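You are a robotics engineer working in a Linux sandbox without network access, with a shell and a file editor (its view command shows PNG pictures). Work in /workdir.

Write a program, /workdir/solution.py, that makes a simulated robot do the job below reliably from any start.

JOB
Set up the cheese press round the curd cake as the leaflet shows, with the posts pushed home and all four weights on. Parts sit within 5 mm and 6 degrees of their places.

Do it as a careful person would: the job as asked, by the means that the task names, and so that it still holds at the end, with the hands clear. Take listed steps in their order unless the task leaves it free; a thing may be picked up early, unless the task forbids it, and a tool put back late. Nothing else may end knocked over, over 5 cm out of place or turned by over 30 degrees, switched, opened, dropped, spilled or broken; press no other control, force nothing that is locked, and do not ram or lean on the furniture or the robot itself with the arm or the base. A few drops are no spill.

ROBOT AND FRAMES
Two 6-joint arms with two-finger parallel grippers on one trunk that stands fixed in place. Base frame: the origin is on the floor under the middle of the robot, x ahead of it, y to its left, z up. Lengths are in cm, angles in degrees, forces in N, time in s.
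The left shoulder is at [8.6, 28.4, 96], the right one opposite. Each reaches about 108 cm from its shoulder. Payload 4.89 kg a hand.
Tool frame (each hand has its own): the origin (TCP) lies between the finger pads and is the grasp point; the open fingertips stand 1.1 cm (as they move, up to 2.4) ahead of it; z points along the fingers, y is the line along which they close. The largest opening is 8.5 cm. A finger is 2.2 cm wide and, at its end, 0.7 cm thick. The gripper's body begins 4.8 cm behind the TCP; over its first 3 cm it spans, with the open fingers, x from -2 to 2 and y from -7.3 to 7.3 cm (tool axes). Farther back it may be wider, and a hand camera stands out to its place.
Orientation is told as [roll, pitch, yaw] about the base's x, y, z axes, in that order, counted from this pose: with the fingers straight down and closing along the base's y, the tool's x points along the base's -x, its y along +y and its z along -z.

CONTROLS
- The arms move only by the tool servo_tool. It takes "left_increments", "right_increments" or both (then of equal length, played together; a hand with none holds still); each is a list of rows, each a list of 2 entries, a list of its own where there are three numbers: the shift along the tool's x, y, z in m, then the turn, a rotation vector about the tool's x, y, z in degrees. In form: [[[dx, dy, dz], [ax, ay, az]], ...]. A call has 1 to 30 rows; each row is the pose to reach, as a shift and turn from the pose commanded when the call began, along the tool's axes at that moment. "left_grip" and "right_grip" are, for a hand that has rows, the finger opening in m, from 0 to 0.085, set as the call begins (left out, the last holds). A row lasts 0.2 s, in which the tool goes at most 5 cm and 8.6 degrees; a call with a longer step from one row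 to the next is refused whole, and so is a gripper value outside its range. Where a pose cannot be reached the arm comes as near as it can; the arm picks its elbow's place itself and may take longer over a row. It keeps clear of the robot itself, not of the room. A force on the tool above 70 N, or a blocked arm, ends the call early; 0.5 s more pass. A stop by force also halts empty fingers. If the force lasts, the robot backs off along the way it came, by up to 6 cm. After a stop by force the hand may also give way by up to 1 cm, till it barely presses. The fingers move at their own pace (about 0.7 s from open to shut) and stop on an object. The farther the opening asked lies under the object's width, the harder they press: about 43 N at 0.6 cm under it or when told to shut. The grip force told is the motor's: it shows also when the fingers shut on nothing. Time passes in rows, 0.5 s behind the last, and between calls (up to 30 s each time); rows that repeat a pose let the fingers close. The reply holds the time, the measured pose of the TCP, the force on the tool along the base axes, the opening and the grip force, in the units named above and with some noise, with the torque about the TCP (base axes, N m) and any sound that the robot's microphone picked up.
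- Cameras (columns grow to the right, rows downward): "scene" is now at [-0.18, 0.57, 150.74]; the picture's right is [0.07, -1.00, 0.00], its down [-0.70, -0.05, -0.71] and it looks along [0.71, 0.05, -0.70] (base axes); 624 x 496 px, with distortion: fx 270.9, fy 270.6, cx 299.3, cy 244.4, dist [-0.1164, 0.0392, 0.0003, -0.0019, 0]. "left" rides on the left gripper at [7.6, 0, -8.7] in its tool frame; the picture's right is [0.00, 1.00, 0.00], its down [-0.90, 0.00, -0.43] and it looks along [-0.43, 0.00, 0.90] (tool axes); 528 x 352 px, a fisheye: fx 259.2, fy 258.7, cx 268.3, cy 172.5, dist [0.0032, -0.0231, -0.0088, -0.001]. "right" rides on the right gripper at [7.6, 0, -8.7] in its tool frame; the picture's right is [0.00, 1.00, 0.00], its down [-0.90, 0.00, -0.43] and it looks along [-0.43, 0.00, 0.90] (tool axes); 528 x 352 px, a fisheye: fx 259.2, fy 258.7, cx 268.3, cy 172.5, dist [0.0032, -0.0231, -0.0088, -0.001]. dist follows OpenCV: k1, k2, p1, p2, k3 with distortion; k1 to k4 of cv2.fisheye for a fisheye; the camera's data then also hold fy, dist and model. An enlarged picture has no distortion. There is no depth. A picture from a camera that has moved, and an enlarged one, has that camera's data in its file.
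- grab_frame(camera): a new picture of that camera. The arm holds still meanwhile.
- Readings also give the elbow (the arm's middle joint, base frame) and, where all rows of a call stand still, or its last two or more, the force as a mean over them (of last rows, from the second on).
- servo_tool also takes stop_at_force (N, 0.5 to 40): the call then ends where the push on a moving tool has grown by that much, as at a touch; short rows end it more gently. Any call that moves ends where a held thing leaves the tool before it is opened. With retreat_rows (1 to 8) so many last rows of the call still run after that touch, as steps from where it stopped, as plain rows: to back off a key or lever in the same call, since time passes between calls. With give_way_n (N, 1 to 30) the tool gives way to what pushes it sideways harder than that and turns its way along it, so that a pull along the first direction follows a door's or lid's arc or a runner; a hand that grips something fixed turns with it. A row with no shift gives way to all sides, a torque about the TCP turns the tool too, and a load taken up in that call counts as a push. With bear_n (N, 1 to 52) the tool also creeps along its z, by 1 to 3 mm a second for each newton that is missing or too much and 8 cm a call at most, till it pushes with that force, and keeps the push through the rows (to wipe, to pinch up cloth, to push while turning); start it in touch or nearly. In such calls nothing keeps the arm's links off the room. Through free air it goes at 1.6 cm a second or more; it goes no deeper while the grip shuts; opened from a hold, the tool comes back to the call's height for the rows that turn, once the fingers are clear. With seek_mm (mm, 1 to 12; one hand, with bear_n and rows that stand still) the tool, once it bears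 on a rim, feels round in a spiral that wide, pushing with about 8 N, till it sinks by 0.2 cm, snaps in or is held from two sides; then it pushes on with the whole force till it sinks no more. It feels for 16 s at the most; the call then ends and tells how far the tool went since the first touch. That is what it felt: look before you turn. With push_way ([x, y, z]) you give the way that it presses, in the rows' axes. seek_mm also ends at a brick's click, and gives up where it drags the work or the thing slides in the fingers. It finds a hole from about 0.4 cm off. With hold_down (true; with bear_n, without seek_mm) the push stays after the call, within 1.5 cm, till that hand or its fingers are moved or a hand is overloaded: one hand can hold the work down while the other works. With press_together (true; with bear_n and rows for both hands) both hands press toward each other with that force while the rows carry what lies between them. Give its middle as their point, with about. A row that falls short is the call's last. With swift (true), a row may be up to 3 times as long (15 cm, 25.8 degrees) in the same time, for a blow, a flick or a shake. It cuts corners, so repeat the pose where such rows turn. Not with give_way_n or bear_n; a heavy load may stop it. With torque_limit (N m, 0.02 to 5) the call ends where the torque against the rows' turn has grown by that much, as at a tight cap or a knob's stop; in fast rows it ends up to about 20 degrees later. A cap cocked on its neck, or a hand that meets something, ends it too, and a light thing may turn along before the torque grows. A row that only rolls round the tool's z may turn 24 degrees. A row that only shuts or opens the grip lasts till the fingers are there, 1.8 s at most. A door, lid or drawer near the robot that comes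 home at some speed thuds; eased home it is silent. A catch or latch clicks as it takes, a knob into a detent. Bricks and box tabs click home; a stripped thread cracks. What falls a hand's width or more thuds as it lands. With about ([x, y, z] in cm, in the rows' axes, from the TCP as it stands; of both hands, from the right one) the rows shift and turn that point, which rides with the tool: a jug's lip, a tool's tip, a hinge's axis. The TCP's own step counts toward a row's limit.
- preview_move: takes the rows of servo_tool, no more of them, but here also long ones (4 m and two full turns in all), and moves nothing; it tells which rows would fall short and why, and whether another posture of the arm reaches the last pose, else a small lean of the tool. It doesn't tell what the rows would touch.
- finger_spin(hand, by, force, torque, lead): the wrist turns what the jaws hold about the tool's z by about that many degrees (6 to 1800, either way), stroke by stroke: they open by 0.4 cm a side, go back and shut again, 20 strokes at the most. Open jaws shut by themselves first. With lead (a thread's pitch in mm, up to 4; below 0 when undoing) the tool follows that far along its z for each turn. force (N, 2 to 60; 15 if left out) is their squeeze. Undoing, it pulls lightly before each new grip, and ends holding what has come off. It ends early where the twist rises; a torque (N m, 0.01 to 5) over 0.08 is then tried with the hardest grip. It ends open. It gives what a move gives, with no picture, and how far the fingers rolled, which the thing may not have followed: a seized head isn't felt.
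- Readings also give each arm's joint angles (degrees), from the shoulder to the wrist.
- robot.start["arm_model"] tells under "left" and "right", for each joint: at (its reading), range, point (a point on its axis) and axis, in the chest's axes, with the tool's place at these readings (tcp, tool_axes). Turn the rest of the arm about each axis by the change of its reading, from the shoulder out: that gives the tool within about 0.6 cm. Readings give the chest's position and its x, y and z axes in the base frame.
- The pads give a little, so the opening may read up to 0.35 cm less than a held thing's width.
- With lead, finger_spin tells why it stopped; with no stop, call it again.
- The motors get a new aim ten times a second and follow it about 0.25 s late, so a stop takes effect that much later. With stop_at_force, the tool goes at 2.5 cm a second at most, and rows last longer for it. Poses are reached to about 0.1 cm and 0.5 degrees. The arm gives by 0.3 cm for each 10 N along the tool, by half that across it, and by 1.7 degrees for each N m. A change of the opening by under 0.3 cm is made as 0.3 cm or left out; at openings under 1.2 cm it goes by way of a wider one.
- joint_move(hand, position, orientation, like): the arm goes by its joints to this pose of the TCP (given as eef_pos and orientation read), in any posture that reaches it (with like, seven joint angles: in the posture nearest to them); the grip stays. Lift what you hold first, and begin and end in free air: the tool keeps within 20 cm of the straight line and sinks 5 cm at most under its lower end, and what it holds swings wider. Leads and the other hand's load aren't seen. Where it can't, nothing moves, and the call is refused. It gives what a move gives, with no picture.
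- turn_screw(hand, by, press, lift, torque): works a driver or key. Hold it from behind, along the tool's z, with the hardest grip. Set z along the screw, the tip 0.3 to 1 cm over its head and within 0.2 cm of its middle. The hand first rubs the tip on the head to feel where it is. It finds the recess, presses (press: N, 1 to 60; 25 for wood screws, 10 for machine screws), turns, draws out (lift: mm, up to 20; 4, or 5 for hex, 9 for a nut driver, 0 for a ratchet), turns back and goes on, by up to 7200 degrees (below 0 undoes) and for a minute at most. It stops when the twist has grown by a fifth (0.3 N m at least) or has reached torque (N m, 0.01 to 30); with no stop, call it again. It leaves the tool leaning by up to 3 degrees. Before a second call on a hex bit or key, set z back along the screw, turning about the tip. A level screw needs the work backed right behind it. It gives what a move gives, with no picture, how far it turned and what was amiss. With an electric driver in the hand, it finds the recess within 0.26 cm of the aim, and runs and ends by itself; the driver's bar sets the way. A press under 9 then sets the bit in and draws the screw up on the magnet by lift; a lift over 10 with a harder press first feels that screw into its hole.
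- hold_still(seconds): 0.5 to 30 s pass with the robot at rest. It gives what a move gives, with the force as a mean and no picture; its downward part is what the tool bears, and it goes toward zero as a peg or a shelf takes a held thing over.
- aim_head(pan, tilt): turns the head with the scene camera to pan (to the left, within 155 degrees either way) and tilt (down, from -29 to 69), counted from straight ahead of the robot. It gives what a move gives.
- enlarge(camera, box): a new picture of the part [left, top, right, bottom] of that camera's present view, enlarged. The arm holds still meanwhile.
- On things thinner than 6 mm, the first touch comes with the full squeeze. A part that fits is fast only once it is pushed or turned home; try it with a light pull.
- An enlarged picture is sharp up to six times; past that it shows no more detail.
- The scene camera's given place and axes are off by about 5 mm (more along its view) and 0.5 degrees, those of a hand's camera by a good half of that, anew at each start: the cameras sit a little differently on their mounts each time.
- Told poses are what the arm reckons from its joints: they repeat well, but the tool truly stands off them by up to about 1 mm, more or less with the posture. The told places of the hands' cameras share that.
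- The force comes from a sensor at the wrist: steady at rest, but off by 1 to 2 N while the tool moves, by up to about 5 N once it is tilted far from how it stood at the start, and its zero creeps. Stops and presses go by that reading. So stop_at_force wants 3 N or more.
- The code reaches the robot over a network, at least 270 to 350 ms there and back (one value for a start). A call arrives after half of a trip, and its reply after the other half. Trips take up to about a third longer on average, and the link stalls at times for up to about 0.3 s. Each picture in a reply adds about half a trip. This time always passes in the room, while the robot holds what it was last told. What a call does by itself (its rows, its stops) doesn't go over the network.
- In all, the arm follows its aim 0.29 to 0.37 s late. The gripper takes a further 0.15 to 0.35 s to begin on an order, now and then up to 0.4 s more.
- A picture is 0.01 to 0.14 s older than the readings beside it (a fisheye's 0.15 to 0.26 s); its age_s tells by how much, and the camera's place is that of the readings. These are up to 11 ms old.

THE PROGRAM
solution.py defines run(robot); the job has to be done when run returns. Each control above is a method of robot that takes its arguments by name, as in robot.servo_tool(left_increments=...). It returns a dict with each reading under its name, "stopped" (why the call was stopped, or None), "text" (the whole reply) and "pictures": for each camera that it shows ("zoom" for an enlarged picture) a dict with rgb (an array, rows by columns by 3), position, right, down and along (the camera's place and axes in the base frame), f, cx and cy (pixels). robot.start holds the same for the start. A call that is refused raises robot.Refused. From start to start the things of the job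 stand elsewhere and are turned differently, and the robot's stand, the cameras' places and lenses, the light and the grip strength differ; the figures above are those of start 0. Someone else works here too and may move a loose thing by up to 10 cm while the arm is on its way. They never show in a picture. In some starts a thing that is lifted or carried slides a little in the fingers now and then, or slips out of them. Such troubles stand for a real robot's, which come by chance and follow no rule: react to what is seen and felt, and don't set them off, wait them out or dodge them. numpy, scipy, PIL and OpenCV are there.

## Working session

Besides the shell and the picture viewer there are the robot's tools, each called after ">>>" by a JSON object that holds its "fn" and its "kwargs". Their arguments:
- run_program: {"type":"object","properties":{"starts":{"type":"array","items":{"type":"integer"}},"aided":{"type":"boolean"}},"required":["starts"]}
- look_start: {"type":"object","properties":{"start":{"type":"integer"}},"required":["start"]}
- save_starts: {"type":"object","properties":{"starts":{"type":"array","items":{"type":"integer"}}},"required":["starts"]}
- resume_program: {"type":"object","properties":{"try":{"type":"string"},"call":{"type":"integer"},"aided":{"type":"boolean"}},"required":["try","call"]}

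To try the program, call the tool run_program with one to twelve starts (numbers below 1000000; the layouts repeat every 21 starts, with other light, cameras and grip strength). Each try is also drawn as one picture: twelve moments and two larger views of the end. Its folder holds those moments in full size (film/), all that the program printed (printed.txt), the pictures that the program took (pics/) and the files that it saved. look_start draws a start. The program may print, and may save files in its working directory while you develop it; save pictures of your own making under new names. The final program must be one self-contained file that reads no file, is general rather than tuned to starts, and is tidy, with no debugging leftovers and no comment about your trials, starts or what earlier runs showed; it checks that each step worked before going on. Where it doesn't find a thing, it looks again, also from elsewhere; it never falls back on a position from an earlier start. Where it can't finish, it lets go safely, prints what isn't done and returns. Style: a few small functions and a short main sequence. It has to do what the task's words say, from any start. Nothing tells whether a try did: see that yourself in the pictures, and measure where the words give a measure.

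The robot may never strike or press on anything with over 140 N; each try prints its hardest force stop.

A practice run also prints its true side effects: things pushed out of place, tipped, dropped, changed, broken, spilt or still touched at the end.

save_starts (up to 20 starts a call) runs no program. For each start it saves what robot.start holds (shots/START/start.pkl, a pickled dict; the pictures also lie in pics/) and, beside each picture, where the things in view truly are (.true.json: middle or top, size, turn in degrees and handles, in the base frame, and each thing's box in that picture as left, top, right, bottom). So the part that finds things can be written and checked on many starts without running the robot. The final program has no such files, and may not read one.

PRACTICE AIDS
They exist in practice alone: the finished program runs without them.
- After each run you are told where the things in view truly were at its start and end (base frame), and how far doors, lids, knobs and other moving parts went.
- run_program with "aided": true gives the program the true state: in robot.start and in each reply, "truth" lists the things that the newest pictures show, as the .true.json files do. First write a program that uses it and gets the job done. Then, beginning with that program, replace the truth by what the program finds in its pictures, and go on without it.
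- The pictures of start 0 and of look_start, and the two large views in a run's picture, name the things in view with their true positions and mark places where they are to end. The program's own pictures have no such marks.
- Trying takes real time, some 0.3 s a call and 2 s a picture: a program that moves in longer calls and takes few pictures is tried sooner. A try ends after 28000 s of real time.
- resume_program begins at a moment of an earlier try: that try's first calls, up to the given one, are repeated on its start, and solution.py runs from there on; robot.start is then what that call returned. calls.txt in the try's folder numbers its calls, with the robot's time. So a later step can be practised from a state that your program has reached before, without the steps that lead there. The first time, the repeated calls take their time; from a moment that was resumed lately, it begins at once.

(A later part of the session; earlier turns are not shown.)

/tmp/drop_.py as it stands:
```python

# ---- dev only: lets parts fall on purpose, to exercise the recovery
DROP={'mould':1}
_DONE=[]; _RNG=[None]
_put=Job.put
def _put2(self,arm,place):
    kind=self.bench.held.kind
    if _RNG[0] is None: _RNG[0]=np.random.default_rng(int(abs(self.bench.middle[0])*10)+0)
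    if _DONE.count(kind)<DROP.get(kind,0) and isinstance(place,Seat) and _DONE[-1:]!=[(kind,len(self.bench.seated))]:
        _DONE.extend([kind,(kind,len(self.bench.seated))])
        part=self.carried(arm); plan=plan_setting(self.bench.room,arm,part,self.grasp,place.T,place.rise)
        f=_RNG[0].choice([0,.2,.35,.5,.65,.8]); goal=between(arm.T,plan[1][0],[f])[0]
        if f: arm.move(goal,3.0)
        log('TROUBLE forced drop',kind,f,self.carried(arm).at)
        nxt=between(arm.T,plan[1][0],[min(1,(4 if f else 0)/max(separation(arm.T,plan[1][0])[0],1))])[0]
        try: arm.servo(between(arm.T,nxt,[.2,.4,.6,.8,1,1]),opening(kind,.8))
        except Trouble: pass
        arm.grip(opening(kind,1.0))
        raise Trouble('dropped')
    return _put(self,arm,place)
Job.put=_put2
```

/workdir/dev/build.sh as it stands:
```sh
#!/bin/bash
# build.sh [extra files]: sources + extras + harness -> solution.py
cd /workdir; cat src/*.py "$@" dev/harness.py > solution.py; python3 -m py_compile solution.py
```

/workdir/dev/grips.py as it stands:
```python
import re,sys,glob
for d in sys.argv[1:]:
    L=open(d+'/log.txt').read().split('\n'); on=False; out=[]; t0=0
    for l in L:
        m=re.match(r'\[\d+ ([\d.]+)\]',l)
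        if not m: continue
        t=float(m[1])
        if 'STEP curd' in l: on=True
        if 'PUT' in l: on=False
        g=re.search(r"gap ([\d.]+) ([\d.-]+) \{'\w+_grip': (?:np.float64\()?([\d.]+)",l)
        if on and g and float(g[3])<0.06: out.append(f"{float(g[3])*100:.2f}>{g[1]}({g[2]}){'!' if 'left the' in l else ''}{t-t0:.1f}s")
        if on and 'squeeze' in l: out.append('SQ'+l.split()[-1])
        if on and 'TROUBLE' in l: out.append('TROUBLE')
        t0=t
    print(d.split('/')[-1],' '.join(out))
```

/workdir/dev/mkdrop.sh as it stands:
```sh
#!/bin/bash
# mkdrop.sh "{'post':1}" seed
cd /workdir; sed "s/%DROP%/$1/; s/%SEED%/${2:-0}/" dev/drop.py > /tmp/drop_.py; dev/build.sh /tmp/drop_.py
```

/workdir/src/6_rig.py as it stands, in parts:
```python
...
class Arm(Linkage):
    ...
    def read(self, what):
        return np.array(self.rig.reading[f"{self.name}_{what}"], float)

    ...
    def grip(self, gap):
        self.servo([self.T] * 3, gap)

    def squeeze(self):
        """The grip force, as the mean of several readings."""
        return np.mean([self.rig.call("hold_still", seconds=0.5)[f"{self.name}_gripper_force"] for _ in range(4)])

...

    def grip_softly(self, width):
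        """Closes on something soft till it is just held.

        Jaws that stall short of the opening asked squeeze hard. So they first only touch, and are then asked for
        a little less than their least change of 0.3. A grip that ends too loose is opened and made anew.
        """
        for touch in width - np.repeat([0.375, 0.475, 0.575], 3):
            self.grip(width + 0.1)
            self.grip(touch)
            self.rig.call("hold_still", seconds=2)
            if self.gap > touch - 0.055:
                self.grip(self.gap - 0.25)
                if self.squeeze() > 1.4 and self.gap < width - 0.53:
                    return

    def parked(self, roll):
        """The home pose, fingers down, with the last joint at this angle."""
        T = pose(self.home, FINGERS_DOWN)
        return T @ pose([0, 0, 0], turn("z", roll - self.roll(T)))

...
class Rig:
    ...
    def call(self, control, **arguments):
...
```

```bash
cd /workdir && python3 - <<'EOF'
p='src/6_rig.py'; s=open(p).read()
old=s[s.index("    def grip_softly"):s.index("    def parked")]
new='''    def grip_softly(self, width):
        """Closes on something soft till it is just held.

        Jaws that stall short of the opening asked squeeze hard. So each step asks for a little less than their
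        least change of 0.3, and a grip that ends too loose is opened and made anew, a little tighter.
        """
        for start in width + np.array([0.2, 0.2, 0.1, 0.1, 0, 0, -0.1]):
            self.grip(width + 1)
            self.grip(start)
            for _ in range(3):
                self.grip(self.gap - 0.25)
                self.rig.call("hold_still", seconds=2)
            if self.squeeze() > 1.4:
                return

'''
s=s.replace(old,new).replace('''_gripper_force"] for _ in range(4)])''','''_gripper_force"] for _ in range(6)])''')
open(p,'w').write(s)
EOF
cat src/2_*.py src/3_*.py src/4_*.py
```

```text
# ---------------------------------------------------------------- pictures and model fitting

class View:
    """A picture with its camera. `mount` is the camera's shared correction: turn (rad), shift."""

    def __init__(self, picture, mount, robot_balls):
        self.data, self.mount, self.robot_balls = picture, mount, robot_balls
        self.rgb = np.asarray(picture["rgb"])
        self.told = pose(picture["position"], Rotation.from_matrix(
            np.c_[picture["right"], picture["down"], picture["along"]]).as_matrix())

    @property
    def T(self):
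        return self.told @ pose(self.mount[3:], Rotation.from_rotvec(self.mount[:3]).as_matrix())

    @property
    def eye(self):
        return self.T[:3, 3]

    def project(self, points):
        c = self.data
        x, y, z = np.moveaxis(apply(np.linalg.inv(self.T), points), -1, 0)
        if c.get("model") == "fisheye":
            r = np.hypot(x, y) + 1e-9
            t = np.minimum(np.arctan2(r, z), 1.3)
            gain = t * np.polyval([*c["dist"][::-1], 1], t * t) / r
            x, y = x * gain, y * gain
        else:
            x, y = x / np.maximum(z, 1e-3), y / np.maximum(z, 1e-3)
            if c.get("model") == "radial":
                k1, k2, p1, p2, k3 = c["dist"]
                r2 = x * x + y * y
                gain = np.polyval([k3, k2, k1, 1], r2)
                x, y = (x * gain + 2 * p1 * x * y + p2 * (r2 + 2 * x * x),
                        y * gain + 2 * p2 * x * y + p1 * (r2 + 2 * y * y))
        return np.stack([c["f"] * x + c["cx"], c.get("fy", c["f"]) * y + c["cy"]], -1)

    def covers(self, uv):
        height, width = self.rgb.shape[:2]
        inside = ((uv > 2) & (uv < [width - 3, height - 3])).all(-1)
        if self.data.get("model") == "fisheye":
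            inside &= np.hypot(uv[..., 0] - self.data["cx"], uv[..., 1] - self.data["cy"]) < 0.95 * self.data["f"]
        return inside

    def pixels_per_cm(self, point):
        return np.linalg.norm(self.project(point + 0.1 * self.T[:3, 1]) - self.project(point)) * 10

    def sees(self, points, parts):
        """Which points are in the picture and hidden neither by the robot nor by these parts."""
        seen = self.covers(self.project(points))
        way, span = unit(self.eye - points), np.linalg.norm(self.eye - points, axis=1)
        centres, radii = self.robot_balls[:, :3] - self.eye, self.robot_balls[:, 3]
        along = -way @ centres.T
        off2 = (centres ** 2).sum(1) - along ** 2
        seen &= ~((off2 < radii ** 2) & (along > radii) & (along - radii < span[:, None])).any(1)
        for part in parts:
            size = np.hypot(part.shape.extent, part.shape.height / 2)
            to_middle = part.middle - points
            mid = (to_middle * way).sum(1)
            near = seen & (mid > -size) & ((to_middle ** 2).sum(1) - mid ** 2 < size ** 2)
            steps = np.clip(mid[near, None] + np.arange(-size, size, 0.15), 0.1, span[near, None])
            rays = points[near, None] + steps[..., None] * way[near, None]
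            seen[near] = (part.distance(rays) > -0.06).all(1)
        return seen

    def outline(self, part, others=()):
        """The part's visible edge points, their tangents and their normals in the picture."""
        T = part.T @ part.squash
        points, tangents = part.shape.edges(apply(np.linalg.inv(T), self.eye))
        points, tangents = apply(T, points), tangents @ T[:3, :3].T
        seen = self.sees(points, {part, *others})
        points, tangents = points[seen], tangents[seen]
        along = unit(self.project(points + 0.05 * tangents) - self.project(points))
        return points, along[:, ::-1] * [1, -1]


def sample(image, uv):
    flat = uv.reshape(-1, uv.shape[-2], 2).astype(np.float32)
    values = cv2.remap(image, flat, None, cv2.INTER_LINEAR, borderMode=cv2.BORDER_REPLICATE)
    return values.reshape(uv.shape[:-1] + image.shape[2:])


def edge_offsets(view, points, normals, reach):
    """How far (px) along each normal the likeliest edge within reach (cm) lies, and its weight."""
    scale = view.pixels_per_cm(points.mean(0))
    half = max(2.0, reach * scale)
    blur = max(0.7, 0.025 * scale)
    image = cv2.GaussianBlur(np.log(view.rgb.astype(np.float32) + 25), (0, 0), blur)
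    steps = np.linspace(-half - 1, half + 1, 41)
    lines = view.project(points)[:, None] + steps[:, None] * normals[:, None]
    profile = sum(sample(image, lines + side * blur * normals[:, None, ::-1] * [1, -1]) for side in (-1.5, 0, 1.5)) / 3
    slope = np.linalg.norm(np.gradient(profile, steps, axis=1), axis=2) * blur
    before, here, after = slope[:, :-2], slope[:, 1:-1], slope[:, 2:]
    strength = here / (here + 0.08) * ((here >= before) & (here > after))
    best = np.argmax(strength * np.exp(-(steps[1:-1] / half) ** 2), axis=1)
    a, b, c, weight = (v[np.arange(len(best)), best] for v in (before, here, after, strength))
    offset = steps[best + 1] + (steps[1] - steps[0]) * 0.5 * (a - c) / np.minimum(a - 2 * b + c, -1e-9)
    return offset, weight * (b > 0.025), scale


def edge_equations(view, part, others, reach):
    """Weighted linear equations for small moves of the part and of the camera's mount."""
    points, normals = view.outline(part, others)
    if len(points) < 8:
        return None
    offset, weight, scale = edge_offsets(view, points, normals, reach)
    uv = view.project(points)
    gain = np.stack([((view.project(points + 0.01 * e) - uv) * normals).sum(1) for e in np.eye(3)], 1) * 100
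    for_part = np.c_[np.cross(points - part.middle, gain), gain]
    local, local_gain = apply(np.linalg.inv(view.T), points), gain @ view.T[:3, :3]
    for_mount = -np.c_[np.cross(local, local_gain), local_gain]
    noise = np.hypot(0.5, 0.3 * reach * scale)
    return for_part / noise, for_mount / noise, offset / noise, weight


def fit(freedoms, views, others=(), reaches=(0.5, 0.3, 0.2, 0.12, 0.12), mounts=(), play=0.4):
    """Moves parts, and the given camera mounts, until their edges lie on those in the views.

    freedoms maps each part to how far it may go: (lean, turn, shift along the table, up); play is the mounts'.
    """
    parts = list(freedoms)
    spread = np.concatenate(
        [[*np.radians([tip, tip, spin * bool(part.shape.plate or part.lies)]), shift, shift, up]
         for part, (tip, spin, shift, up) in freedoms.items()] + [[play / 50] * 3 + [play] * 3] * len(mounts))
    moved = np.zeros(len(spread))
    for reach in reaches:
        rows, offsets, weights = [np.zeros((0, len(spread)))], [[]], [[]]
        for view, (k, part) in itertools.product(views, enumerate(parts)):
            equations = edge_equations(view, part, [*parts, *others], reach)
            if equations:
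                block = np.zeros((len(equations[2]), len(spread)))
                block[:, 6 * k:6 * k + 6] = equations[0]
                for m, mount in enumerate(mounts, len(parts)):
                    block[:, 6 * m:6 * m + 6] = equations[1] * (mount is view.mount)
                rows.append(block * spread), offsets.append(equations[2]), weights.append(equations[3])
        A, b, w = np.vstack(rows), np.concatenate(offsets), np.concatenate(weights)
        step = np.zeros(len(spread))
        for _ in range(6):
            Aw = A.T * (0.3 * w / (1 + (A @ step - b) ** 2))
            step = np.linalg.solve(Aw @ A + np.eye(len(spread)), Aw @ b - moved)
        moved += step
        moves = (step * spread).reshape(-1, 6)
        for part, move in zip(parts, moves):
            middle = part.middle
            part.T = pose(middle + move[3:], Rotation.from_rotvec(move[:3]).as_matrix()) @ shifted(part.T, -middle)
        for mount, move in zip(mounts, moves[len(parts):]):
            mount += move


def support(view, part, others=(), reach=0.1):
    """The share of the part's visible edges that the picture bears out, and how many are visible."""
    points, normals = view.outline(part, others)
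    if len(points) < 8:
        return 0.0, 0
    offset, weight, scale = edge_offsets(view, points, normals, 2 * reach)
    return np.mean((weight > 0) & (np.abs(offset) < max(1.0, reach * scale))), len(points)


# ---------------------------------------------------------------- finding things

# Bounds of log red/green, log green/blue and log brightness, against the table top's.
COLOURS = {"brown": ((0.15, 0.0, -1.3), (0.55, 0.35, -0.2)), "orange": ((0.08, 0.15, -0.8), (0.5, 0.6, 0.3)),
           "yellow": ((-0.16, 0.04, -0.1), (0.2, 0.55, 0.7)), "cream": ((-0.22, -0.2, 0.18), (0.03, 0.35, 0.9)),
           "white": ((-0.32, -0.32, 0.0), (-0.02, -0.04, 1.0)), "blue": ((-0.8, -0.6, -0.6), (-0.15, -0.17, 0.6)),
           "green": ((-1.0, -0.02, -1.2), (-0.28, 0.55, 0.3)), "red": ((0.3, -0.45, -1.3), (2.2, 0.12, 0.2)),
           "dark": ((-0.22, -0.32, -2.5), (0.14, 0.15, -0.3)), "amber": ((-0.1, 0.15, -0.8), (0.5, 0.7, 0.7))}
WORK_AREA = np.array([[54, -72], [114, 72]])


def grid(area, step, height):
    x, y = np.meshgrid(*(np.arange(low, high, step) for low, high in np.transpose(area)))
    return np.c_[x.ravel(), y.ravel(), np.full(x.size, height)]


def passes_for(colour, other):
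    typical, (low, high) = np.mean(COLOURS[colour], axis=0), COLOURS[other]
    return (typical >= low).all() and (typical <= high).all()


def colour_match(view, colour, table, known):
    """1 where the picture has this colour, else 0; a little where a known thing shows."""
    image = np.log(cv2.GaussianBlur(view.rgb, (0, 0), 0.8) + 8.0) @ [[1, 0, 1 / 3], [-1, 1, 1 / 3], [0, -1, 1 / 3]]
    spots = grid(WORK_AREA + [[8, 14], [-10, -14]], 2.0, table)
    image -= np.median(sample(image, view.project(spots[view.sees(spots, ())])), axis=0)
    match = cv2.inRange(image, *COLOURS[colour]).astype(np.float32) / 255
    for part in known:
        outline = view.project(part.skin())
        if view.covers(outline).any():
            cv2.fillConvexPoly(match, cv2.convexHull(np.clip(outline, -3000, 3000).astype(np.int32)), 0.15)
    return match


def standing(kind):
    """How a thing may stand, at the origin."""
    if kind == "leaflet":
        return [pose(13 * UP, turn("yz", [-58, yaw])) for yaw in range(-20, 21, 2)]
    return [pose([0, 0, 0], turn("z", yaw)) for yaw in (range(0, 180, 4) if SHAPES[kind].plate else [0])]


def lying(kind, yaws=None):
    """How a thing may lie on its side, at the origin."""
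    shape = SHAPES[kind]
    yaws = yaws or (range(0, 180, 4) if kind == "post" else range(0, 180, 12) if kind in REVERSIBLE else ())
    return [pose(shape.radius * UP, turn("yz", [90, yaw])) @ pose(-shape.height / 2 * UP) for yaw in yaws]


def colour_at(view, match, points):
    uv = view.project(points)
    return sample(match, uv) * view.covers(uv)


def colour_fill(view, match, shape, poses):
    """How much more of the colour lies within the outline than round it, for each of the poses."""
    skin = shape.skin()
    spokes = skin - skin.mean(0)
    inner, outer = (colour_at(view, match, points @ poses[:, :3, :3].swapaxes(1, 2) + poses[:, None, :3, 3]).mean(1)
                    for points in (skin - 0.2 * spokes, skin + unit(spokes) * (1 + shape.extent / 8)))
    return inner - 0.5 * outer


def colour_guesses(view, match, kind, rests, level):
    """The few spots at this level on which the thing's colour suggests that it rests."""
    shape = SHAPES[kind]
    spots = grid(WORK_AREA + [[0, 0], [12 * (kind == "leaflet"), 0]], 0.6 + shape.extent / 15, level)
    uv = view.project(spots + apply(rests[0], shape.height / 2 * UP))
    spots = spots[view.covers(uv) & (sample(cv2.dilate(match, np.ones((15, 15))), uv) > 0.5)]
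    rests = rests[::8 if shape.plate else 2]
    scores = np.max([colour_fill(view, match, shape, shifted(T, spots)) for T in rests], axis=0) if len(spots) else [0]
    guesses = []
    while len(guesses) < (4 if shape.plate else 10) and max(scores) > max(0.18, 0.4 * guesses[0][0] if guesses else 0):
        guesses.append((scores.max(), spots[scores.argmax()]))
        scores[np.linalg.norm(spots - guesses[-1][1], axis=1) < 1 + shape.extent] = 0
    return [spot for _, spot in guesses]


def snap(view, kind, poses, known, span):
    """Of these poses, each shifted along the table by up to span, the one that meets most edges, with its score."""
    scale = view.pixels_per_cm(poses[0][:3, 3])
    blur, step = max(0.8, 0.06 * scale), 0.25 + span / 40
    image = cv2.GaussianBlur(np.log(view.rgb.astype(np.float32) + 25), (0, 0), blur)
    down, right = np.gradient(image * blur, axis=(0, 1))
    slopes = [np.linalg.norm(np.cos(a) * right + np.sin(a) * down, axis=2) for a in np.arange(8) * np.pi / 8]
    square = np.ones((2 * int(step * scale / 2) + 1,) * 2, np.uint8)
    edges = np.array([cv2.dilate(s / (s + 0.06), square) - across / (across + 0.06)
                      for s, across in zip(slopes, slopes[4:] + slopes[:4])])
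    shifts, best = grid([[-span, -span], [span, span]], step, 0), (-np.inf, poses[0])
    for T in poses:
        points, normals = view.outline(Part(kind, T), known)
        points, normals = points[::len(points) // 90 + 1], normals[::len(points) // 90 + 1]
        uv = view.project(shifts[:, None] + points)
        inside = view.covers(uv)
        col, row = np.moveaxis(np.round(uv * inside[..., None]).astype(int), -1, 0)
        way = np.round(np.arctan2(normals[:, 1], normals[:, 0]) * 8 / np.pi).astype(int) % 8
        scores = (edges[way, row, col] * inside).sum(1) / (len(points) + 10)
        best = max(best, (scores.max(), shifted(T, shifts[scores.argmax()])), key=lambda pair: pair[0])
    return best


def evidence(part, views, known, reach=0.15):
    """The share of the part's edges that the views bear out; less where little of it shows."""
    shares, counts = np.transpose([support(view, part, known, reach) for view in views])
    return shares @ counts / (counts.sum() + 15)


def refuted(part, views, known):
    """Whether the part should show plainly in the views, but does not."""
    shares, counts = np.transpose([support(view, part, known, 0.15) for view in views])
    return counts.sum() > 25 and shares @ counts < 0.53 * counts.sum()


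def overlaps(part, others):
    return any(other.distance(part.skin()).min() < -0.5 or np.linalg.norm(other.middle - part.middle) < 1
               for other in others)


def colour_share(part, views, table, known):
    """How well the part's colour fills its outline, in the view that shows this best."""
    fills = [colour_fill(view, colour_match(view, part.colour, table, known), part.shape, part.T[None])
             for view in views if view.sees(part.middle[None], known)[0]]
    return np.max(fills, initial=0)


def correct_ends(part, views, known, margin=0.0):
    """Turns a fallen post end for end if its taper fits the views better that way. Returns whether it did."""
    if part.kind != "post" or part.stands:
        return False
    known = [other for other in known if other is not part]
    other_way = Part(part.kind, part.end_for_end)
    fit({other_way: (1, 3, 0.3, 0.05)}, views, known, (0.3, 0.2, 0.12, 0.12))
    better = evidence(other_way, views, known, 0.1) > evidence(part, views, known, 0.1) + margin
    part.T = other_way.T if better else part.T
    return better


def find(kind, views, table, known, ways):
    """The thing of this kind, other than the known ones, that rests on the table in one of these ways, or None."""
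    best, found, shape, slant = 0.55, None, SHAPES[kind], 5 * (kind in ("curd", "leaflet"))
    for view, rests in itertools.product(views, filter(None, (way(kind) for way in ways))):
        match = colour_match(view, Part(kind, rests[0]).colour, table, known)
        guesses = [snap(view, kind, [shifted(T, spot) for T in rests], known, 2 + shape.extent / 6)
                   for spot in colour_guesses(view, match, kind, rests, table)]
        for _, T in sorted(guesses, key=lambda guess: -guess[0])[:3]:
            part = Part(kind, T)
            fit({part: (slant, 5, 0.5, 0.2 + slant / 20)}, views, known, (0.6, 0.4, 0.3, 0.2))
            share = evidence(part, views, known)
            if share > best and colour_fill(view, match, shape, part.T[None])[0] > 0.2 and not overlaps(part, known):
                best, found = share, part
            if best > 0.88:
                return found
    return found


def colour_cloud(views, matches, table, known):
    """The points close to the known things on whose colour the views agree best."""
    points = np.array([grid(WORK_AREA, 1.1, table + height) for height in np.arange(0.7, 22, 1.1)])
    hits = np.array([colour_at(view, match, points) > 0.5 for view, match in zip(views, matches)])
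    gaps = np.min([part.distance(points) for part in known if part.kind != "leaflet"], axis=0)
    keep = (hits.sum(0) > 1) & (gaps > 0.5) & (gaps < 7)
    points, hits = points[keep], hits[:, keep]
    seen = np.array([view.sees(points, known) for view in views])
    shares = (hits & seen).sum(0) / (seen.sum(0) + 1)
    return points[shares > max(0.3, 0.75 * shares.max(initial=0))]


def colour_poses(views, matches, shape, cloud, table):
    """Poses that the colour fills well: the best of many random ones through the cloud, improved by trial."""
    rng, skin = np.random.default_rng(len(cloud)), shape.skin()
    middle, size = skin.mean(0), max(shape.extent, shape.height / 2)

    def scores(poses):
        sunk = np.maximum(table - 0.3 - poses[:, 2, 3] - (poses[:, 2, :3] @ skin.T).min(1), 0)
        return sum(colour_fill(view, match, shape, poses) for view, match in zip(views, matches)) - sunk

    count = int(1500 * size)
    angles = rng.uniform([0, -30, 0], [360, 125, 360], (count, 3)).clip(0)
    poses = pose(rng.choice(cloud, count), turn("ZYZ", angles)) @ pose(-0.2 * middle - 0.8 * rng.choice(skin, count))
    poses = poses[np.argsort(-scores(poses))[:30]]
    for spread in (1.2, 1.0, 0.7, 0.5, 0.3, 0.2):
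        steps = np.vstack([np.zeros(6), rng.normal(0, spread, (39, 6))])
        trials = poses[:, None] @ pose(middle + steps[:, :3], turn("xyz", steps[:, 3:] * 50 / size)) @ pose(-middle)
        poses = trials[np.arange(30), scores(trials.reshape(-1, 4, 4)).reshape(30, 40).argmax(1)]
    return poses[np.argsort(-scores(poses))[::2]]


def find_fallen(kind, views, table, known):
    """The thing of this kind that leans on a known one or lies on top of it, in whatever pose, or None."""
    best, found, shape = 0.7, None, SHAPES[kind]
    alike = [part for part in known if part.kind == "leaflet" or passes_for(part.colour, shape.fallen_colour)]
    matches = [colour_match(view, shape.fallen_colour, table, alike) for view in views]
    cloud = colour_cloud(views, matches, table, known)
    for T in colour_poses(views, matches, shape, cloud, table) if len(cloud) else ():
        part = Part(kind, T)
        fit({part: (10, 10, 1, 1)}, views, known, (1.0, 0.7, 0.5, 0.3, 0.2, 0.15))
        share = evidence(part, views, known)
        if share > best and not overlaps(part, known) and colour_share(part, views, table, alike) > 0.3:
            best, found = share, part
        if best > 0.92:
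            break
    return found


# ---------------------------------------------------------------- the arms

FINGERS_DOWN = np.diag([-1.0, 1.0, -1.0])


def attitude(azimuth, tilt):
    """Fingers tilted from straight down toward the azimuth, with the camera on the upper side."""
    return turn("ZY", [azimuth, -tilt]) @ FINGERS_DOWN @ turn("z", 180)


def fingertip(gap):
    """How far the fingertips stand ahead of the TCP."""
    return np.interp(gap, [1.4, 3.0, 5.6, 7.0, 8.5], [2.43, 2.38, 2.08, 1.7, 1.1])


def hand_balls(gap):
    """Balls (x, y, z, radius) that fill the gripper and its camera, in the tool frame."""
    y, z = gap / 2, fingertip(gap)
    half = [(0.72, y + 0.36, z - 0.38, 0.4), (0, y + 0.36, z - 0.38, 0.4), (0.45, y + 0.7, z - 1.2, 0.7),
            (0.3, y + 0.82, z - 2.2, 0.85), (0.3, y + 0.82, z - 3.2, 0.85), (0, 1, -6.8, 2), (0, 2.2, -8.8, 2)]
    half += list(np.linspace((1, y + 1.1, z - 4.5, 0.9), (1.1, 1.4, -8.2, 0.9), 4)[:3])
    half += list(np.linspace((0.7, y + 2.5, z - 5.2, 1.1), (0.7, 5.7 + 0.1 * gap, -8.4, 1.2), 4))
    balls = [np.multiply(b, [i, j, 1, 1]) for b in half for i in ((-1, 1) if b[0] else (1,)) for j in (-1, 1)]
    balls += [(*p, 1.4) for p in circle(2.6, -11.7, 8)]
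    return np.array(balls + [(0, 0, -14.3, 4), (-4.3, 0, -9.8, 1.9), (-4.3, 0, -11.2, 1.9),
                             (8.1, 0, -10.3, 2.3), (5.3, 0, -11.6, 1)])


def between(A, B, shares):
    """Poses on the straight way from A to B."""
    shares = np.asarray(shares, float)[:, None]
    twist = Rotation.from_matrix(A[:3, :3].T @ B[:3, :3]).as_rotvec()
    return pose(A[:3, 3] + shares * (B[:3, 3] - A[:3, 3]), A[:3, :3] @ Rotation.from_rotvec(shares * twist).as_matrix())


def separation(A, B):
    """Distance and angle between two poses."""
    return np.linalg.norm(B[:3, 3] - A[:3, 3]), np.degrees(Rotation.from_matrix(A[:3, :3].T @ B[:3, :3]).magnitude())


class Linkage:
    """An arm's geometry, in the posture with the elbow up."""

    def __init__(self, model, chest):
        points, across = np.array(model["point"]), np.array(model["axis"][1])
        self.origin = chest + points[0]
        self.sides = (points - points[0]) @ across
        flat = points - self.sides[:, None] * across
        self.upper, self.fore = np.linalg.norm(np.diff(flat[2:5], axis=0), axis=1)
        self.wrist = abs((points[6] - points[5]) @ model["axis"][5])
        self.tool = abs((np.array(model["tcp"]) - points[5]) @ np.array(model["tool_axes"])[2])
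        self.roll_limit = model["range"][6][1]

    def solve(self, poses):
        """For tool poses: the spare reach (below 0: not reached), the last joint's angle, and balls round the links.

        Each ball has two radii: that which shows in pictures, and a padded one that must be kept free.
        """
        x, z = poses[:, :3, 0], poses[:, :3, 2]
        hand = poses[:, :3, 3] - self.tool * z - self.origin
        span = np.maximum(np.hypot(hand[:, 0], hand[:, 1]), 20)
        a = np.arctan2(hand[:, 1], hand[:, 0]) - np.arcsin(self.sides[5] / span)
        ahead, across = np.c_[np.cos(a), np.sin(a), 0 * a], np.c_[-np.sin(a), np.cos(a), 0 * a]
        axis = unit(np.cross(z, across))
        wrist = hand - self.wrist * axis - self.sides[5] * across
        length = np.linalg.norm(wrist, axis=1)
        cosine = (self.upper ** 2 + length ** 2 - self.fore ** 2) / (2 * self.upper * length)
        rise = (np.arcsin(wrist[:, 2] / length) + np.arccos(np.clip(cosine, -1, 1)))[:, None]
        elbow = self.upper * (np.cos(rise) * ahead + np.sin(rise) * UP)
        roll = np.degrees(np.arctan2((np.cross(-axis, x) * z).sum(1), -(axis * x).sum(1)))
        fine = ((np.abs(roll) < self.roll_limit - 3) & (np.abs((z * across).sum(1)) < 0.9) & (length > 30)
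                & ((axis * ahead).sum(1) > -0.2))
        spare = np.where(fine, self.upper + self.fore - 0.3 - length, -9)
        shoulder, offset, joint = self.sides[1] * across, self.sides[3] * across, hand - self.wrist * axis
        links = [(shoulder, elbow + shoulder, 7, 5.8, 6.5), (elbow + shoulder, elbow, 3, 6.2, 6.5),
                 (elbow + offset, wrist + offset, 14, 4.4, 6.5), (wrist - 2 * offset, joint, 6, 4.4, 4.7),
                 (joint - 2.5 * axis, hand, 6, 4.4, 4.7), (hand - 2.5 * z, hand + 7 * z, 5, 4.3, 4.6)]
        centres = np.concatenate([np.linspace(p, q, n, axis=1) for p, q, n, _, _ in links], 1) + self.origin
        return spare, roll, centres, np.vstack([[radii] * n for _, _, n, *radii in links])

    def balls(self, poses, carried, padded):
        """Centres and radii of the links' balls and of balls that ride on the tool."""
        centres, radii = self.solve(poses)[2:]
        riding = carried[:, :3] @ poses[:, :3, :3].transpose(0, 2, 1) + poses[:, None, :3, 3]
        return np.concatenate([centres, riding], 1), np.r_[radii[:, int(padded)], carried[:, 3]]
```

```bash
cd /workdir && cat src/5_*.py; cat dev/drop.py
```

```text
# ---------------------------------------------------------------- planning

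# Width between the fingers, height of their lowest corner on the part, and distance from its middle.
GRIPS = {"pan": (0.3, 0.75, 4.85), "curd": (5.6, 1.7, 0), "mould": (6.72, 4.0, 0), "follower": (1.78, 1.6, 0),
         "block": (3.98, 2.3, 0), "post": (1.4, 14.6, 0), "board": (1.2, 7.6, 0),
         "large weight": (5.58, 0.3, 0), "small weight": (4.58, 0.3, 0)}
TILTS = (15, 24, 32, 39, 46, 53, 60)
TILTS_IF_FALLEN = (39, 53, 60, 68, 75, 82, 90, 105, 125)
SPINS = pose([0, 0, 0], turn("z", np.arange(0, 360, 6)[:, None]))
MARGIN = 1.0


def opening(kind, play=1.7):
    return min(GRIPS[kind][0] + play, 8.5)


def grasps(part):
    """Tool poses in the part's frame, a row of azimuths for each way of holding it, and each way's awkwardness."""
    width, low, reach = GRIPS[part.kind]
    fallen_post = part.kind == "post" and not part.stands
    found, costs = [], []
    for tilt, side, lower in itertools.product(TILTS if part.stands else TILTS_IF_FALLEN, {-reach, reach},
                                               (0, 3, 7, 11) if fallen_post else (0,)):
        R, sine, cosine = attitude(0, tilt), np.sin(np.radians(tilt)), abs(np.cos(np.radians(tilt)))
        back = max(1.3 * sine + 1.1 * cosine + 0.15 - width / 2, 0) if part.lies else 0
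        pad = [-back, 0, low - lower + 1.3 * cosine + 1.1 * sine] + side * R[:, 1]
        found.append(SPINS @ pose(pad - (fingertip(width) - 1.3) * R[:, 2], R))
        costs.append(abs(tilt - 90) / 5 + lower / 3 if fallen_post else abs(tilt - 39) / 15)
    return np.array(found), np.array(costs)


def carried_balls(kind, grasp):
    """The hand's balls together with the skin of the part that it holds (grasp: the tool in the part's frame)."""
    skin = apply(np.linalg.inv(grasp), SHAPES[kind].skin())
    return np.vstack([hand_balls(GRIPS[kind][0]), np.c_[skin, np.zeros(len(skin))]])


class Room:
    """What an arm has to keep clear of: the table, the things on it and whatever stands behind them."""

    def __init__(self, table, back, parts):
        self.table, self.back, self.parts = table, back, list(parts)

    def without(self, *parts):
        return Room(self.table, self.back, [p for p in self.parts if p not in parts])

    def plus(self, *parts):
        return Room(self.table, self.back, [*self.parts, *parts])

    def clearance(self, arm, poses, balls):
        """The least gap to anything at each tool pose, up to 3. The end of the arm's reach counts as MARGIN."""
        least = np.minimum(arm.solve(poses)[0] + MARGIN, 3.0)
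        reached = least > -0.5
        centres, radii = arm.balls(poses[reached], balls, padded=True)
        gaps = np.minimum(centres[..., 2] - self.table + 1.5 * (radii < 1), self.back - centres[..., 0]) - radii
        for part in self.parts:
            size = np.hypot(part.shape.extent, part.shape.height / 2) + 3
            near = ((centres - part.middle) ** 2).sum(-1) < (size + radii) ** 2
            distance = np.full(near.shape, np.inf)
            distance[near] = part.distance(centres[near])
            gaps = np.minimum(gaps, distance - radii)
        least[reached] = np.minimum(gaps.min(1), least[reached])
        return least

    def is_free(self, arm, A, B, balls, margin=MARGIN):
        distance, angle = separation(A, B)
        poses = between(A, B, np.linspace(0, 1, int(distance / 1.2 + angle / 3) + 3))
        return (self.clearance(arm, poses, balls) >= margin).all()

    def route(self, arm, start, goal, balls):
        """The shortest free way found from start to goal, as a list of poses, or None."""
        margin = min(MARGIN, *(self.clearance(arm, np.array([start, goal]), balls) - 0.15))
        if margin < -0.5:
            return None
        if self.is_free(arm, start, goal, balls, margin):
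            return [goal]
        rng = np.random.default_rng(0)
        nodes = between(start, goal, np.clip(rng.uniform(-0.2, 1.2, 300), 0, 1))
        nodes[:, :3, 3] += rng.normal([-4, 0, 0], [8, 8, 0], (300, 3)) + rng.uniform(0, 22, (300, 1)) * UP
        nodes[:, :3, :3] = turn("z", rng.normal(0, 8, (300, 1))) @ nodes[:, :3, :3]
        nodes = np.concatenate([[shifted(T, rise * UP) for T in (start, goal) for rise in (3, 7, 12, 18)], nodes])
        nodes = np.concatenate([[start, goal], nodes[self.clearance(arm, nodes, balls) > 1.5][:70]])
        cost = np.linalg.norm(nodes[:, None, :3, 3] - nodes[:, :3, 3], axis=2) + 4
        cost[0, 1] = cost[1, 0] = np.inf
        checked = set()
        while len(checked) < 250:
            length, before = dijkstra(cost, indices=0, return_predecessors=True)
            if np.isinf(length[1]):
                break
            way = [1]
            while way[0] != 0:
                way.insert(0, before[way[0]])
            for a, b in zip(way, way[1:]):
                if (a, b) not in checked:
                    checked.add((a, b))
                    if not self.is_free(arm, nodes[a], nodes[b], balls, margin):
                        cost[a, b] = cost[b, a] = np.inf
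                        break
            else:
                return [nodes[k] for k in way[1:]]
        return None


def stance_costs(room, arm, part, tools, rise):
    """How awkward each tool pose on the part is, when it is entered and left from `rise` above; inf if unfit."""
    room, balls, shut = room.plus(part), hand_balls(opening(part.kind)), hand_balls(GRIPS[part.kind][0])
    lowest = tools[:, 2, 3] + (tools[:, 2, :3] @ shut[:, :3].T - shut[:, 3]).min(1)
    gap, spare = np.where(lowest > room.table + 0.05, 3.0, -1), np.full(len(tools), 6.0)
    for height in np.linspace(0, rise, int(rise / 2.5) + 2):
        fit_so_far = (gap > 0) & (spare > 0)
        poses = shifted(tools[fit_so_far], height * UP)
        own = Room(-np.inf, np.inf, [part]).clearance(arm, poses, balls)
        rest = room.without(part).clearance(arm, poses, balls)
        gap[fit_so_far] = np.minimum(gap[fit_so_far], np.where(own > 0.3, rest, -1))
        spare[fit_so_far] = np.minimum(spare[fit_so_far], arm.solve(poses)[0])
    roll = np.abs(arm.solve(tools)[1])
    cost = 3 / np.maximum(gap, 0.01) + 2 / (np.maximum(spare, 0) + 0.5) + 6 / np.maximum(arm.roll_limit - 3 - roll, 1)
    return np.where((gap > 0) & (spare > 0), cost + (180 - roll) / 90 + 10 * np.abs(tools[:, 2, 1]), np.inf)


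def plan_taking(room, arms, part, goal, rise):
    """The arm and the grasp (part's frame) that best bring the part to the goal, by way of `rise` above both."""
    room = room.without(part)
    same = np.subtract.outer(*[np.arange(len(SPINS))] * 2) % (len(SPINS) // 2 if part.shape.plate else 1) == 0
    options = []
    for arm, (local, style) in itertools.product(arms, zip(*grasps(part))):
        taking = stance_costs(room, arm, part, part.T @ local, rise)
        setting = stance_costs(room, arm, Part(part.kind, goal), goal @ local, rise)
        twist = np.abs(arm.solve(part.T @ local)[1][:, None] - arm.solve(goal @ local)[1])
        cost = np.where(same & (twist < 150), taking[:, None] + setting + twist / 150 + style, np.inf)
        options += [(cost[i, j], arm, local[i], local[j]) for i, j in enumerate(cost.argmin(1)) if cost[i, j] < np.inf]
    for _, arm, grasp, turned in sorted(options, key=lambda option: option[0])[:40:3 if part.stands else 2]:
        take, leave = shifted(part.T @ grasp, rise * UP), shifted(goal @ turned, rise * UP)
        if room.route(arm, take, leave, carried_balls(part.kind, grasp)):
            return arm, grasp
    return None


def plan_setting(room, arm, part, grasp, goal, rise):
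    """How the held part is best turned about its axis at the goal, and the way to `rise` above it."""
    room, spins = room.without(part), SPINS[::len(SPINS) // 2 if part.shape.plate else 1]
    tools = goal @ spins @ grasp
    cost = stance_costs(room, arm, Part(part.kind, goal), tools, rise) + np.abs(arm.solve(tools)[1] - arm.roll()) / 150
    for k in [k for k in np.argsort(cost)[:12] if cost[k] < np.inf]:
        way = room.route(arm, arm.T, shifted(tools[k], rise * UP), carried_balls(part.kind, grasp))
        if way:
            return spins[k], way
    return None

# ---- dev only: lets parts fall on purpose, to exercise the recovery
DROP=%DROP%
_DONE=[]; _RNG=[None]
_put=Job.put
def _put2(self,arm,place):
    kind=self.bench.held.kind
    if _RNG[0] is None: _RNG[0]=np.random.default_rng(int(abs(self.bench.middle[0])*10)+%SEED%)
    if _DONE.count(kind)<DROP.get(kind,0) and isinstance(place,Seat) and _DONE[-1:]!=[(kind,len(self.bench.seated))]:
        _DONE.extend([kind,(kind,len(self.bench.seated))])
        part=self.carried(arm); plan=plan_setting(self.bench.room,arm,part,self.grasp,place.T,place.rise)
        f=_RNG[0].choice([0,.2,.35,.5,.65,.8]); goal=between(arm.T,plan[1][0],[f])[0]
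        if f: arm.move(goal,3.0)
        log('TROUBLE forced drop',kind,f,self.carried(arm).at)
        nxt=between(arm.T,plan[1][0],[min(1,(4 if f else 0)/max(separation(arm.T,plan[1][0])[0],1))])[0]
        try: arm.servo(between(arm.T,nxt,[.2,.4,.6,.8,1,1]),opening(kind,.8))
        except Trouble: pass
        arm.grip(opening(kind,1.0))
        raise Trouble('dropped')
    return _put(self,arm,place)
Job.put=_put2
```

```bash
cd /workdir && for d in runs/03[45]_* runs/04[12]_* runs/05[01]_* runs/062_*; do awk -v d=$(basename $d) '/\] STEP/{st=$4" "$5; step=$0} /   \. /{last=$0} /TROUBLE/{ if ($0 ~ /left the|not seen|does not/) {sub(/.*\. [lr] [0-9]+ /,"",last); printf "%s %s | %s | %s\n", d, st, substr(last,1,24), substr($0,index($0,"TROUBLE")+8,40); w=1}} /sought heights/{ if(w){ s=$0; sub(/.*heights/,"",s); gsub(/np.float64/,"",s); print "      ->", substr(s,1,100); w=0}}' $d/log.txt; done
```

```text
034_start18 curd [75.24 | [93.67, -0.41, 89.36] [- | the curd does not sit in its place
034_start18 follower [69.96 | [93.3, -0.76, 90.53] [0. | the follower does not go down into its p
034_start18 block [ | [93.71, -0.12, 92.72] [- | the block does not go down into its plac
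034_start18 block [81.96 | [93.97, -0.95, 91.98] [0 | the block does not go down into its plac
034_start18 block [82.02 | [94.24, -1.18, 92.16] [0 | the block does not go down into its plac
035_start24 small weight | [84.35, 1.22, 104.15] [0 | the right arm did not get to its goal: s
041_start31 small weight | [70.67, -48.11, 83.62] [ | the right arm did not get to its goal: s
      ->  [('small weight', [71.0, -48.8, 74.9], 0, 0.95)] MISSING [] 1
050_start153 board [ | [82.98, -29.36, 103.42]  | the right arm did not get to its goal: s
      ->  [('board', [82.6, -31.9, 80.2], 0, 0.94)] MISSING [] 26
050_start161 pan [71.37 | [76.69, 8.84, 85.25] [-0 | the right arm did not get to its goal: s
      ->  [('pan', [74.0, 20.7, 74.9], 0, 0.92)] MISSING [] 4
050_start179 follower [96.54 | [95.76, -10.09, 83.99] [ | the right arm did not get to its goal: s
      ->  [('follower', [96.4, -9.4, 75.7], 2, 0.9)] MISSING [] 15
050_start179 follower [96.49 | [95.74, -9.9, 83.97] [1. | the right arm did not get to its goal: s
      ->  [('follower', [96.3, -9.2, 75.8], 2, 0.91)] MISSING [] 13
050_start179 block [ | [69.33, -41.74, 85.38] [ | the right arm did not get to its goal: s
      ->  [('block', [73.1, -45.1, 75.7], 90, 0.94)] MISSING [] 3
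050_start179 small weight | [81.51, -14.11, 99.87] [ | the right arm did not get to its goal: s
      ->  [('small weight', [82.3, -17.9, 74.9], 3, 0.96)] MISSING [] 2
050_start189 mould [103.88 | [103.75, 57.3, 87.29] [- | the left arm did not get to its goal: st
051_start126 large weight | [68.49, -14.55, 85.31] [ | the left arm did not get to its goal: st
      ->  [('large weight', [69.0, -15.0, 75.4], 0, 0.98)] MISSING [] 12
062_start44 block [ | [74.73, -15.38, 85.0] [- | the left arm did not get to its goal: st
      ->  [('block', [76.5, -15.1, 76.3], 0, 0.96)] MISSING [] 2
062_start44 large weight | [80.35, -11.23, 100.86]  | the left arm did not get to its goal: st
      ->  [('large weight', [72.3, -18.1, 75.2], 0, 0.96)] MISSING [] 7
062_start44 small weight | [86.45, -11.95, 100.55]  | the right arm did not get to its goal: s
      ->  [('small weight', [86.4, -16.5, 74.8], 0, 0.95)] MISSING [] 8
062_start45 curd [78.37 | [86.12, 8.42, 88.95] [-0 | the curd is not seen in the hand
062_start48 mould [75.83 | [75.52, 12.82, 87.0] [-0 | the left arm did not get to its goal: st
      ->  [('mould', [76.0, 13.3, 77.7], 0, 0.89)] MISSING [] 20
```

```bash
cd /workdir && dev/mkdrop.sh "{'mould':1}" 0 && sed -i 's/f=_RNG\[0\].choice(\[0,.2,.35,.5,.65,.8\])/f=0/' solution.py && grep -n "f=0;" solution.py | cut -c1-80
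```

```text
1456:        f=0; goal=between(arm.T,plan[1][0],[f])[0]
```

>>> {"fn": "run_program", "kwargs": {"starts": [189,24], "aided": true}}

```text
start 189: the program ran to its end; ended at 1134 s after 362 calls; force stops 0; side effects: none; picture: runs/066_start189/film.png
truly, at the start (base frame, cm): press base middle [85.9, 7.6, 76.0], turned -91.0 degrees; whey pan middle [71.5, 29.2, 75.0], turned 86.0 degrees; curd cake middle [96.9, 38.0, 76.5], turned -106.0 degrees; cheese mould middle [104.2, 57.2, 77.7], turned 101.0 degrees; follower middle [66.3, 10.0, 75.8], turned 15.0 degrees; pusher block middle [72.1, 18.4, 76.5], turned 69.0 degrees; top board middle [91.0, -18.4, 80.1], turned -86.0 degrees; large weight middle [68.7, -14.9, 75.4], turned -170.0 degrees; large weight middle [80.0, -33.8, 75.4], turned 74.0 degrees; small weight middle [74.0, -0.1, 75.0], turned -96.0 degrees; small weight middle [65.4, -2.4, 75.0], turned 80.0 degrees; press post middle [77.6, 50.5, 84.4], turned -125.0 degrees; press post middle [82.5, 47.0, 84.4], turned -125.0 degrees; press post middle [74.1, 45.6, 84.4], turned -125.0 degrees; press post middle [79.0, 42.1, 84.4], turned -125.0 degrees
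truly, at the end (base frame, cm): press base middle [85.9, 7.6, 76.0], turned -91.0 degrees; whey pan middle [85.9, 7.7, 78.2], turned 66.0 degrees; curd cake middle [85.9, 7.7, 80.4], turned -143.0 degrees; cheese mould middle [109.4, 65.8, 77.4], turned 138.0 degrees; follower middle [66.3, 10.0, 75.8], turned 15.0 degrees; pusher block middle [72.1, 18.4, 76.5], turned 69.0 degrees; top board middle [91.0, -18.4, 80.1], turned -86.0 degrees; large weight middle [68.7, -14.9, 75.4], turned -170.0 degrees; large weight middle [80.0, -33.8, 75.4], turned 74.0 degrees; small weight middle [74.0, -0.1, 75.0], turned -96.0 degrees; small weight middle [65.4, -2.4, 75.0], turned 80.0 degrees; press post middle [77.6, 50.5, 84.4], turned -125.0 degrees; press post middle [82.5, 47.0, 84.4], turned -125.0 degrees; press post middle [74.1, 45.6, 84.4], turned -125.0 degrees; press post middle [79.0, 42.1, 84.4], turned -125.0 degrees
Trouble with the mould: dropped.
Trouble with the mould: the mould was not found.
Trouble with the mould: the mould is not where it was seen.
Trouble with the mould: the mould was not found.
Trouble with the mould: the mould is not where it was seen.
Trouble with the mould: the mould was not found.
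Stopped: the mould could not be put in its place.
Not done: mould, follower, block, post, post, post, post, board, large weight, large weight, small weight, small weight.

start 24: the program ran to its end; ended at 744 s after 287 calls; force stops 0; side effects: none; picture: runs/066_start24/film.png
truly, at the start (base frame, cm): press base middle [86.7, 8.6, 76.0], turned -156.0 degrees; whey pan middle [65.8, 27.8, 75.0], turned 161.0 degrees; curd cake middle [78.3, 32.1, 76.5], turned 176.0 degrees; cheese mould middle [103.9, 54.3, 77.7], turned -108.0 degrees; follower middle [67.5, 2.8, 75.8], turned 83.0 degrees; pusher block middle [75.4, -8.8, 76.5], turned -142.0 degrees; top board middle [91.8, -17.7, 80.1], turned -108.0 degrees; large weight middle [75.7, -30.4, 75.4], turned -15.0 degrees; large weight middle [84.3, -33.9, 75.4], turned 75.0 degrees; small weight middle [77.2, -16.1, 75.0], turned 5.0 degrees; small weight middle [69.5, -42.1, 75.0], turned 145.0 degrees; press post middle [75.2, 49.3, 84.4], turned -102.0 degrees; press post middle [81.1, 48.1, 84.4], turned -102.0 degrees; press post middle [74.0, 43.4, 84.4], turned -102.0 degrees; press post middle [79.9, 42.2, 84.4], turned -102.0 degrees
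truly, at the end (base frame, cm): press base middle [86.7, 8.6, 76.0], turned -156.0 degrees; whey pan middle [86.7, 8.6, 78.2], turned 141.0 degrees; curd cake middle [86.6, 8.7, 80.4], turned 159.0 degrees; cheese mould middle [108.1, 62.6, 77.4], turned -27.0 degrees; follower middle [67.5, 2.8, 75.8], turned 83.0 degrees; pusher block middle [75.4, -8.8, 76.5], turned -142.0 degrees; top board middle [91.8, -17.7, 80.1], turned -108.0 degrees; large weight middle [75.7, -30.4, 75.4], turned -15.0 degrees; large weight middle [84.3, -33.9, 75.4], turned 75.0 degrees; small weight middle [77.2, -16.1, 75.0], turned 5.0 degrees; small weight middle [69.5, -42.1, 75.0], turned 145.0 degrees; press post middle [75.2, 49.3, 84.4], turned -102.0 degrees; press post middle [81.1, 48.1, 84.4], turned -102.0 degrees; press post middle [74.0, 43.4, 84.4], turned -102.0 degrees; press post middle [79.9, 42.2, 84.4], turned -102.0 degrees
Trouble with the curd: the curd is not seen in the hand.
Trouble with the mould: dropped.
Trouble with the mould: no way was found to bring the mould.
Trouble with the mould: no way was found to bring the mould.
Trouble with the mould: no way was found to bring the mould.
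Trouble with the mould: no way was found to bring the mould.
Trouble with the mould: no way was found to bring the mould.
Stopped: the mould could not be put in its place.
Not done: mould, follower, block, post, post, post, post, board, large weight, large weight, small weight, small weight.
```

```bash
cd /workdir && python3 dev/grips.py runs/066_* | cut -c1-300; awk '/STEP curd/,/SEATED curd/' runs/066_start24/log.txt | grep -E "press|STEP|PUT|TROUBLE|squeeze|close_look" | cut -c1-190; echo; for d in runs/035_start24 runs/034_start3; do awk '/STEP curd/,/SEATED curd/' $d/log.txt | grep -E "press|STEP|PUT|TROUBLE|squeeze" | cut -c1-150; done; awk '/STEP curd/,/TROUBLE/' runs/066_start24/log.txt | tail -12 | cut -c1-150
```

```text
066_start189 5.80>5.83(0.1)2.1s 5.58>5.57(0.5)1.5s 5.32>5.28(1.5)4.8s 5.03>5.04(2.0)4.9s SQ1.95
066_start24 5.80>5.85(0.0)2.1s 5.60>5.58(0.6)1.6s 5.33>5.27(0.8)4.9s 5.02>5.27(7.0)!4.9s SQ2.1 5.80>5.85(0.0)1.8s 5.60>5.51(0.0)1.7s 5.26>5.24(1.2)4.5s 4.99>5.03(2.3)4.7s SQ1.87
[77 210.7] STEP curd [78.34 32.14 73.97] left 39 
[81 224.6]    look 32 left close_look<approach 385
[81 224.6] close_look curd [0.04 0.06 0.01] curd ev81 err[ 0.08  0.09 -0.03]
[84 231.3]    look 33 left close_look<take 184
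[84 231.3] close_look curd [0.02 0.02 0.  ] curd ev63 err[ 0.1   0.11 -0.03]
[99 259.9] squeeze 5.0 2.1
[100 262.7] PUT Seat [86.71  8.63 77.8 ]
[104 266.2] press curd [ 0.06 -0.   -0.52] lean [ 0.14 -0.08] 0.57 [(0.98, 50), (0.36, 58)] curd ev61 err[ 0.18 -0.02  1.1 ] off [ 0.08 -0.02]
[104 266.2] TROUBLE the curd is not seen in the hand
[110 273.3] PUT Spot [78.   20.   73.87]
[114 279.3] press curd [ 0.03  0.18 -1.7 ] lean [-0.59 -1.19] 0.84 [(0.89, 53), (1.0, 67)] curd ev87 err[ 0.09  0.08 -0.08] off [-8.69 11.53]
[120 286.5] press curd [-0.35 -0.32 -1.37] lean [5.8  5.42] 0.73 [(0.96, 51), (0.71, 62)] curd ev70 err[ 0.01 -0.1   0.29] off [-9.04 10.86]
[134 314.1] STEP curd [78.01 20.03 73.87] right 39 
[138 329.1]    look 53 right close_look<approach 468
[138 329.1] close_look curd [-0.03  0.13  0.02] curd ev81 err[-0.03  0.05 -0.11]
[141 335.7]    look 54 right close_look<take 244
[141 335.7] close_look curd [ 0.14 -0.05 -0.02] curd ev81 err[ 0.14 -0.   -0.13]
[158 366.3] squeeze 5.0 1.87
[159 369.2] PUT Seat [86.72  8.64 77.8 ]
[163 371.8] press curd [-0.03 -0.1  -0.05] lean [-0.15  0.27] 0.83 [(0.91, 54), (1.0, 52)] curd ev87 err[ 0.13 -0.11 -0.11] off [ 0.03 -0.12]
[169 379.0] press curd [-0.03 -0.1  -0.09] lean [-0.09  0.21] 0.85 [(0.96, 50), (1.0, 52)] curd ev85 err[ 0.09 -0.05 -0.09] off [-0.    0.04]
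[176 391.9] press curd [-0.11  0.07  0.04] lean [0.02 0.16] 0.9 [(0.98, 87), (1.0, 64)] curd ev89 err[ 0.01 -0.04  0.04] off [-0.09  0.05]

[77 228.0] STEP curd [78.33 32.16 74.  ] left 39 
[89 257.4] squeeze 5.44 0.73
[94 264.9] squeeze 5.13 1.9
[99 272.3] squeeze 4.93 2.68
[100 275.2] PUT Seat [86.66  8.65 77.84]
[104 278.7] press curd [-0.01 -0.   -0.2 ] lean [-0.09 -0.11] 0.85 [(0.94, 54), (1.0, 55)] curd ev85 off [0.1  0.08]
[108 283.4] press curd [-0.02  0.   -0.23] lean [-0.17 -0.12] 0.86 [(0.98, 54), (0.98, 55)] curd ev84 off [-0.03 -0.  ]
[114 294.8] press curd [-0.02 -0.02  0.05] lean [-0.16 -0.02] 0.88 [(1.0, 64), (0.95, 78)] curd ev89 off [ 0.01 -0.03]
[191 430.3]    . l 12 [103.64, 54.47, 87.44] [-0.1, 39.0, 155.9] F [1.1, -1.6, 0.3] gap 8.47 0.0  
[192 430.3]    look 69 left close_look<approach 352
[192 430.3] close_look mould [ 0.03 -0.   -0.05] mould ev93 err[ 0.03 -0.06 -0.1 ]
[193 432.4]    . l 2 [103.65, 54.38, 87.37] [-0.1, 39.0, 155.9] F [1.1, -1.8, -0.2] gap 8.47 0.1  
[194 437.2]    . l 19 [103.63, 54.39, 79.98] [-0.1, 39.0, 155.9] F [1.5, -1.6, 0.0] gap 8.47 0.1 {'stop_at_force': 6} 
[195 437.2]    look 70 left close_look<take 185
[195 437.2] close_look mould [ 0.05  0.02 -0.05] mould ev93 err[ 0.08 -0.04 -0.15]
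[196 439.4]    . l 2 [103.72, 54.39, 79.87] [-0.1, 39.0, 155.9] F [2.0, -1.8, 0.1] gap 8.47 0.0  
[197 441.7]    . l 3 [103.71, 54.39, 79.89] [-0.1, 39.0, 155.9] F [2.19, -1.91, 1.29] gap 6.63 24.6 {'left_grip': 0.0602} 
[198 444.7]    . l 10 [103.74, 54.37, 87.28] [-0.1, 39.0, 155.9] F [2.1, -1.7, -1.8] gap 6.63 23.7  
[198 444.7] PUT Seat [86.71  8.63 77.47]
[198 444.7] TROUBLE forced drop mould 0 [104.    54.24  81.21]awk: fatal: cannot open file `runs/034_start3/log.txt' for reading: No such file or directory
```

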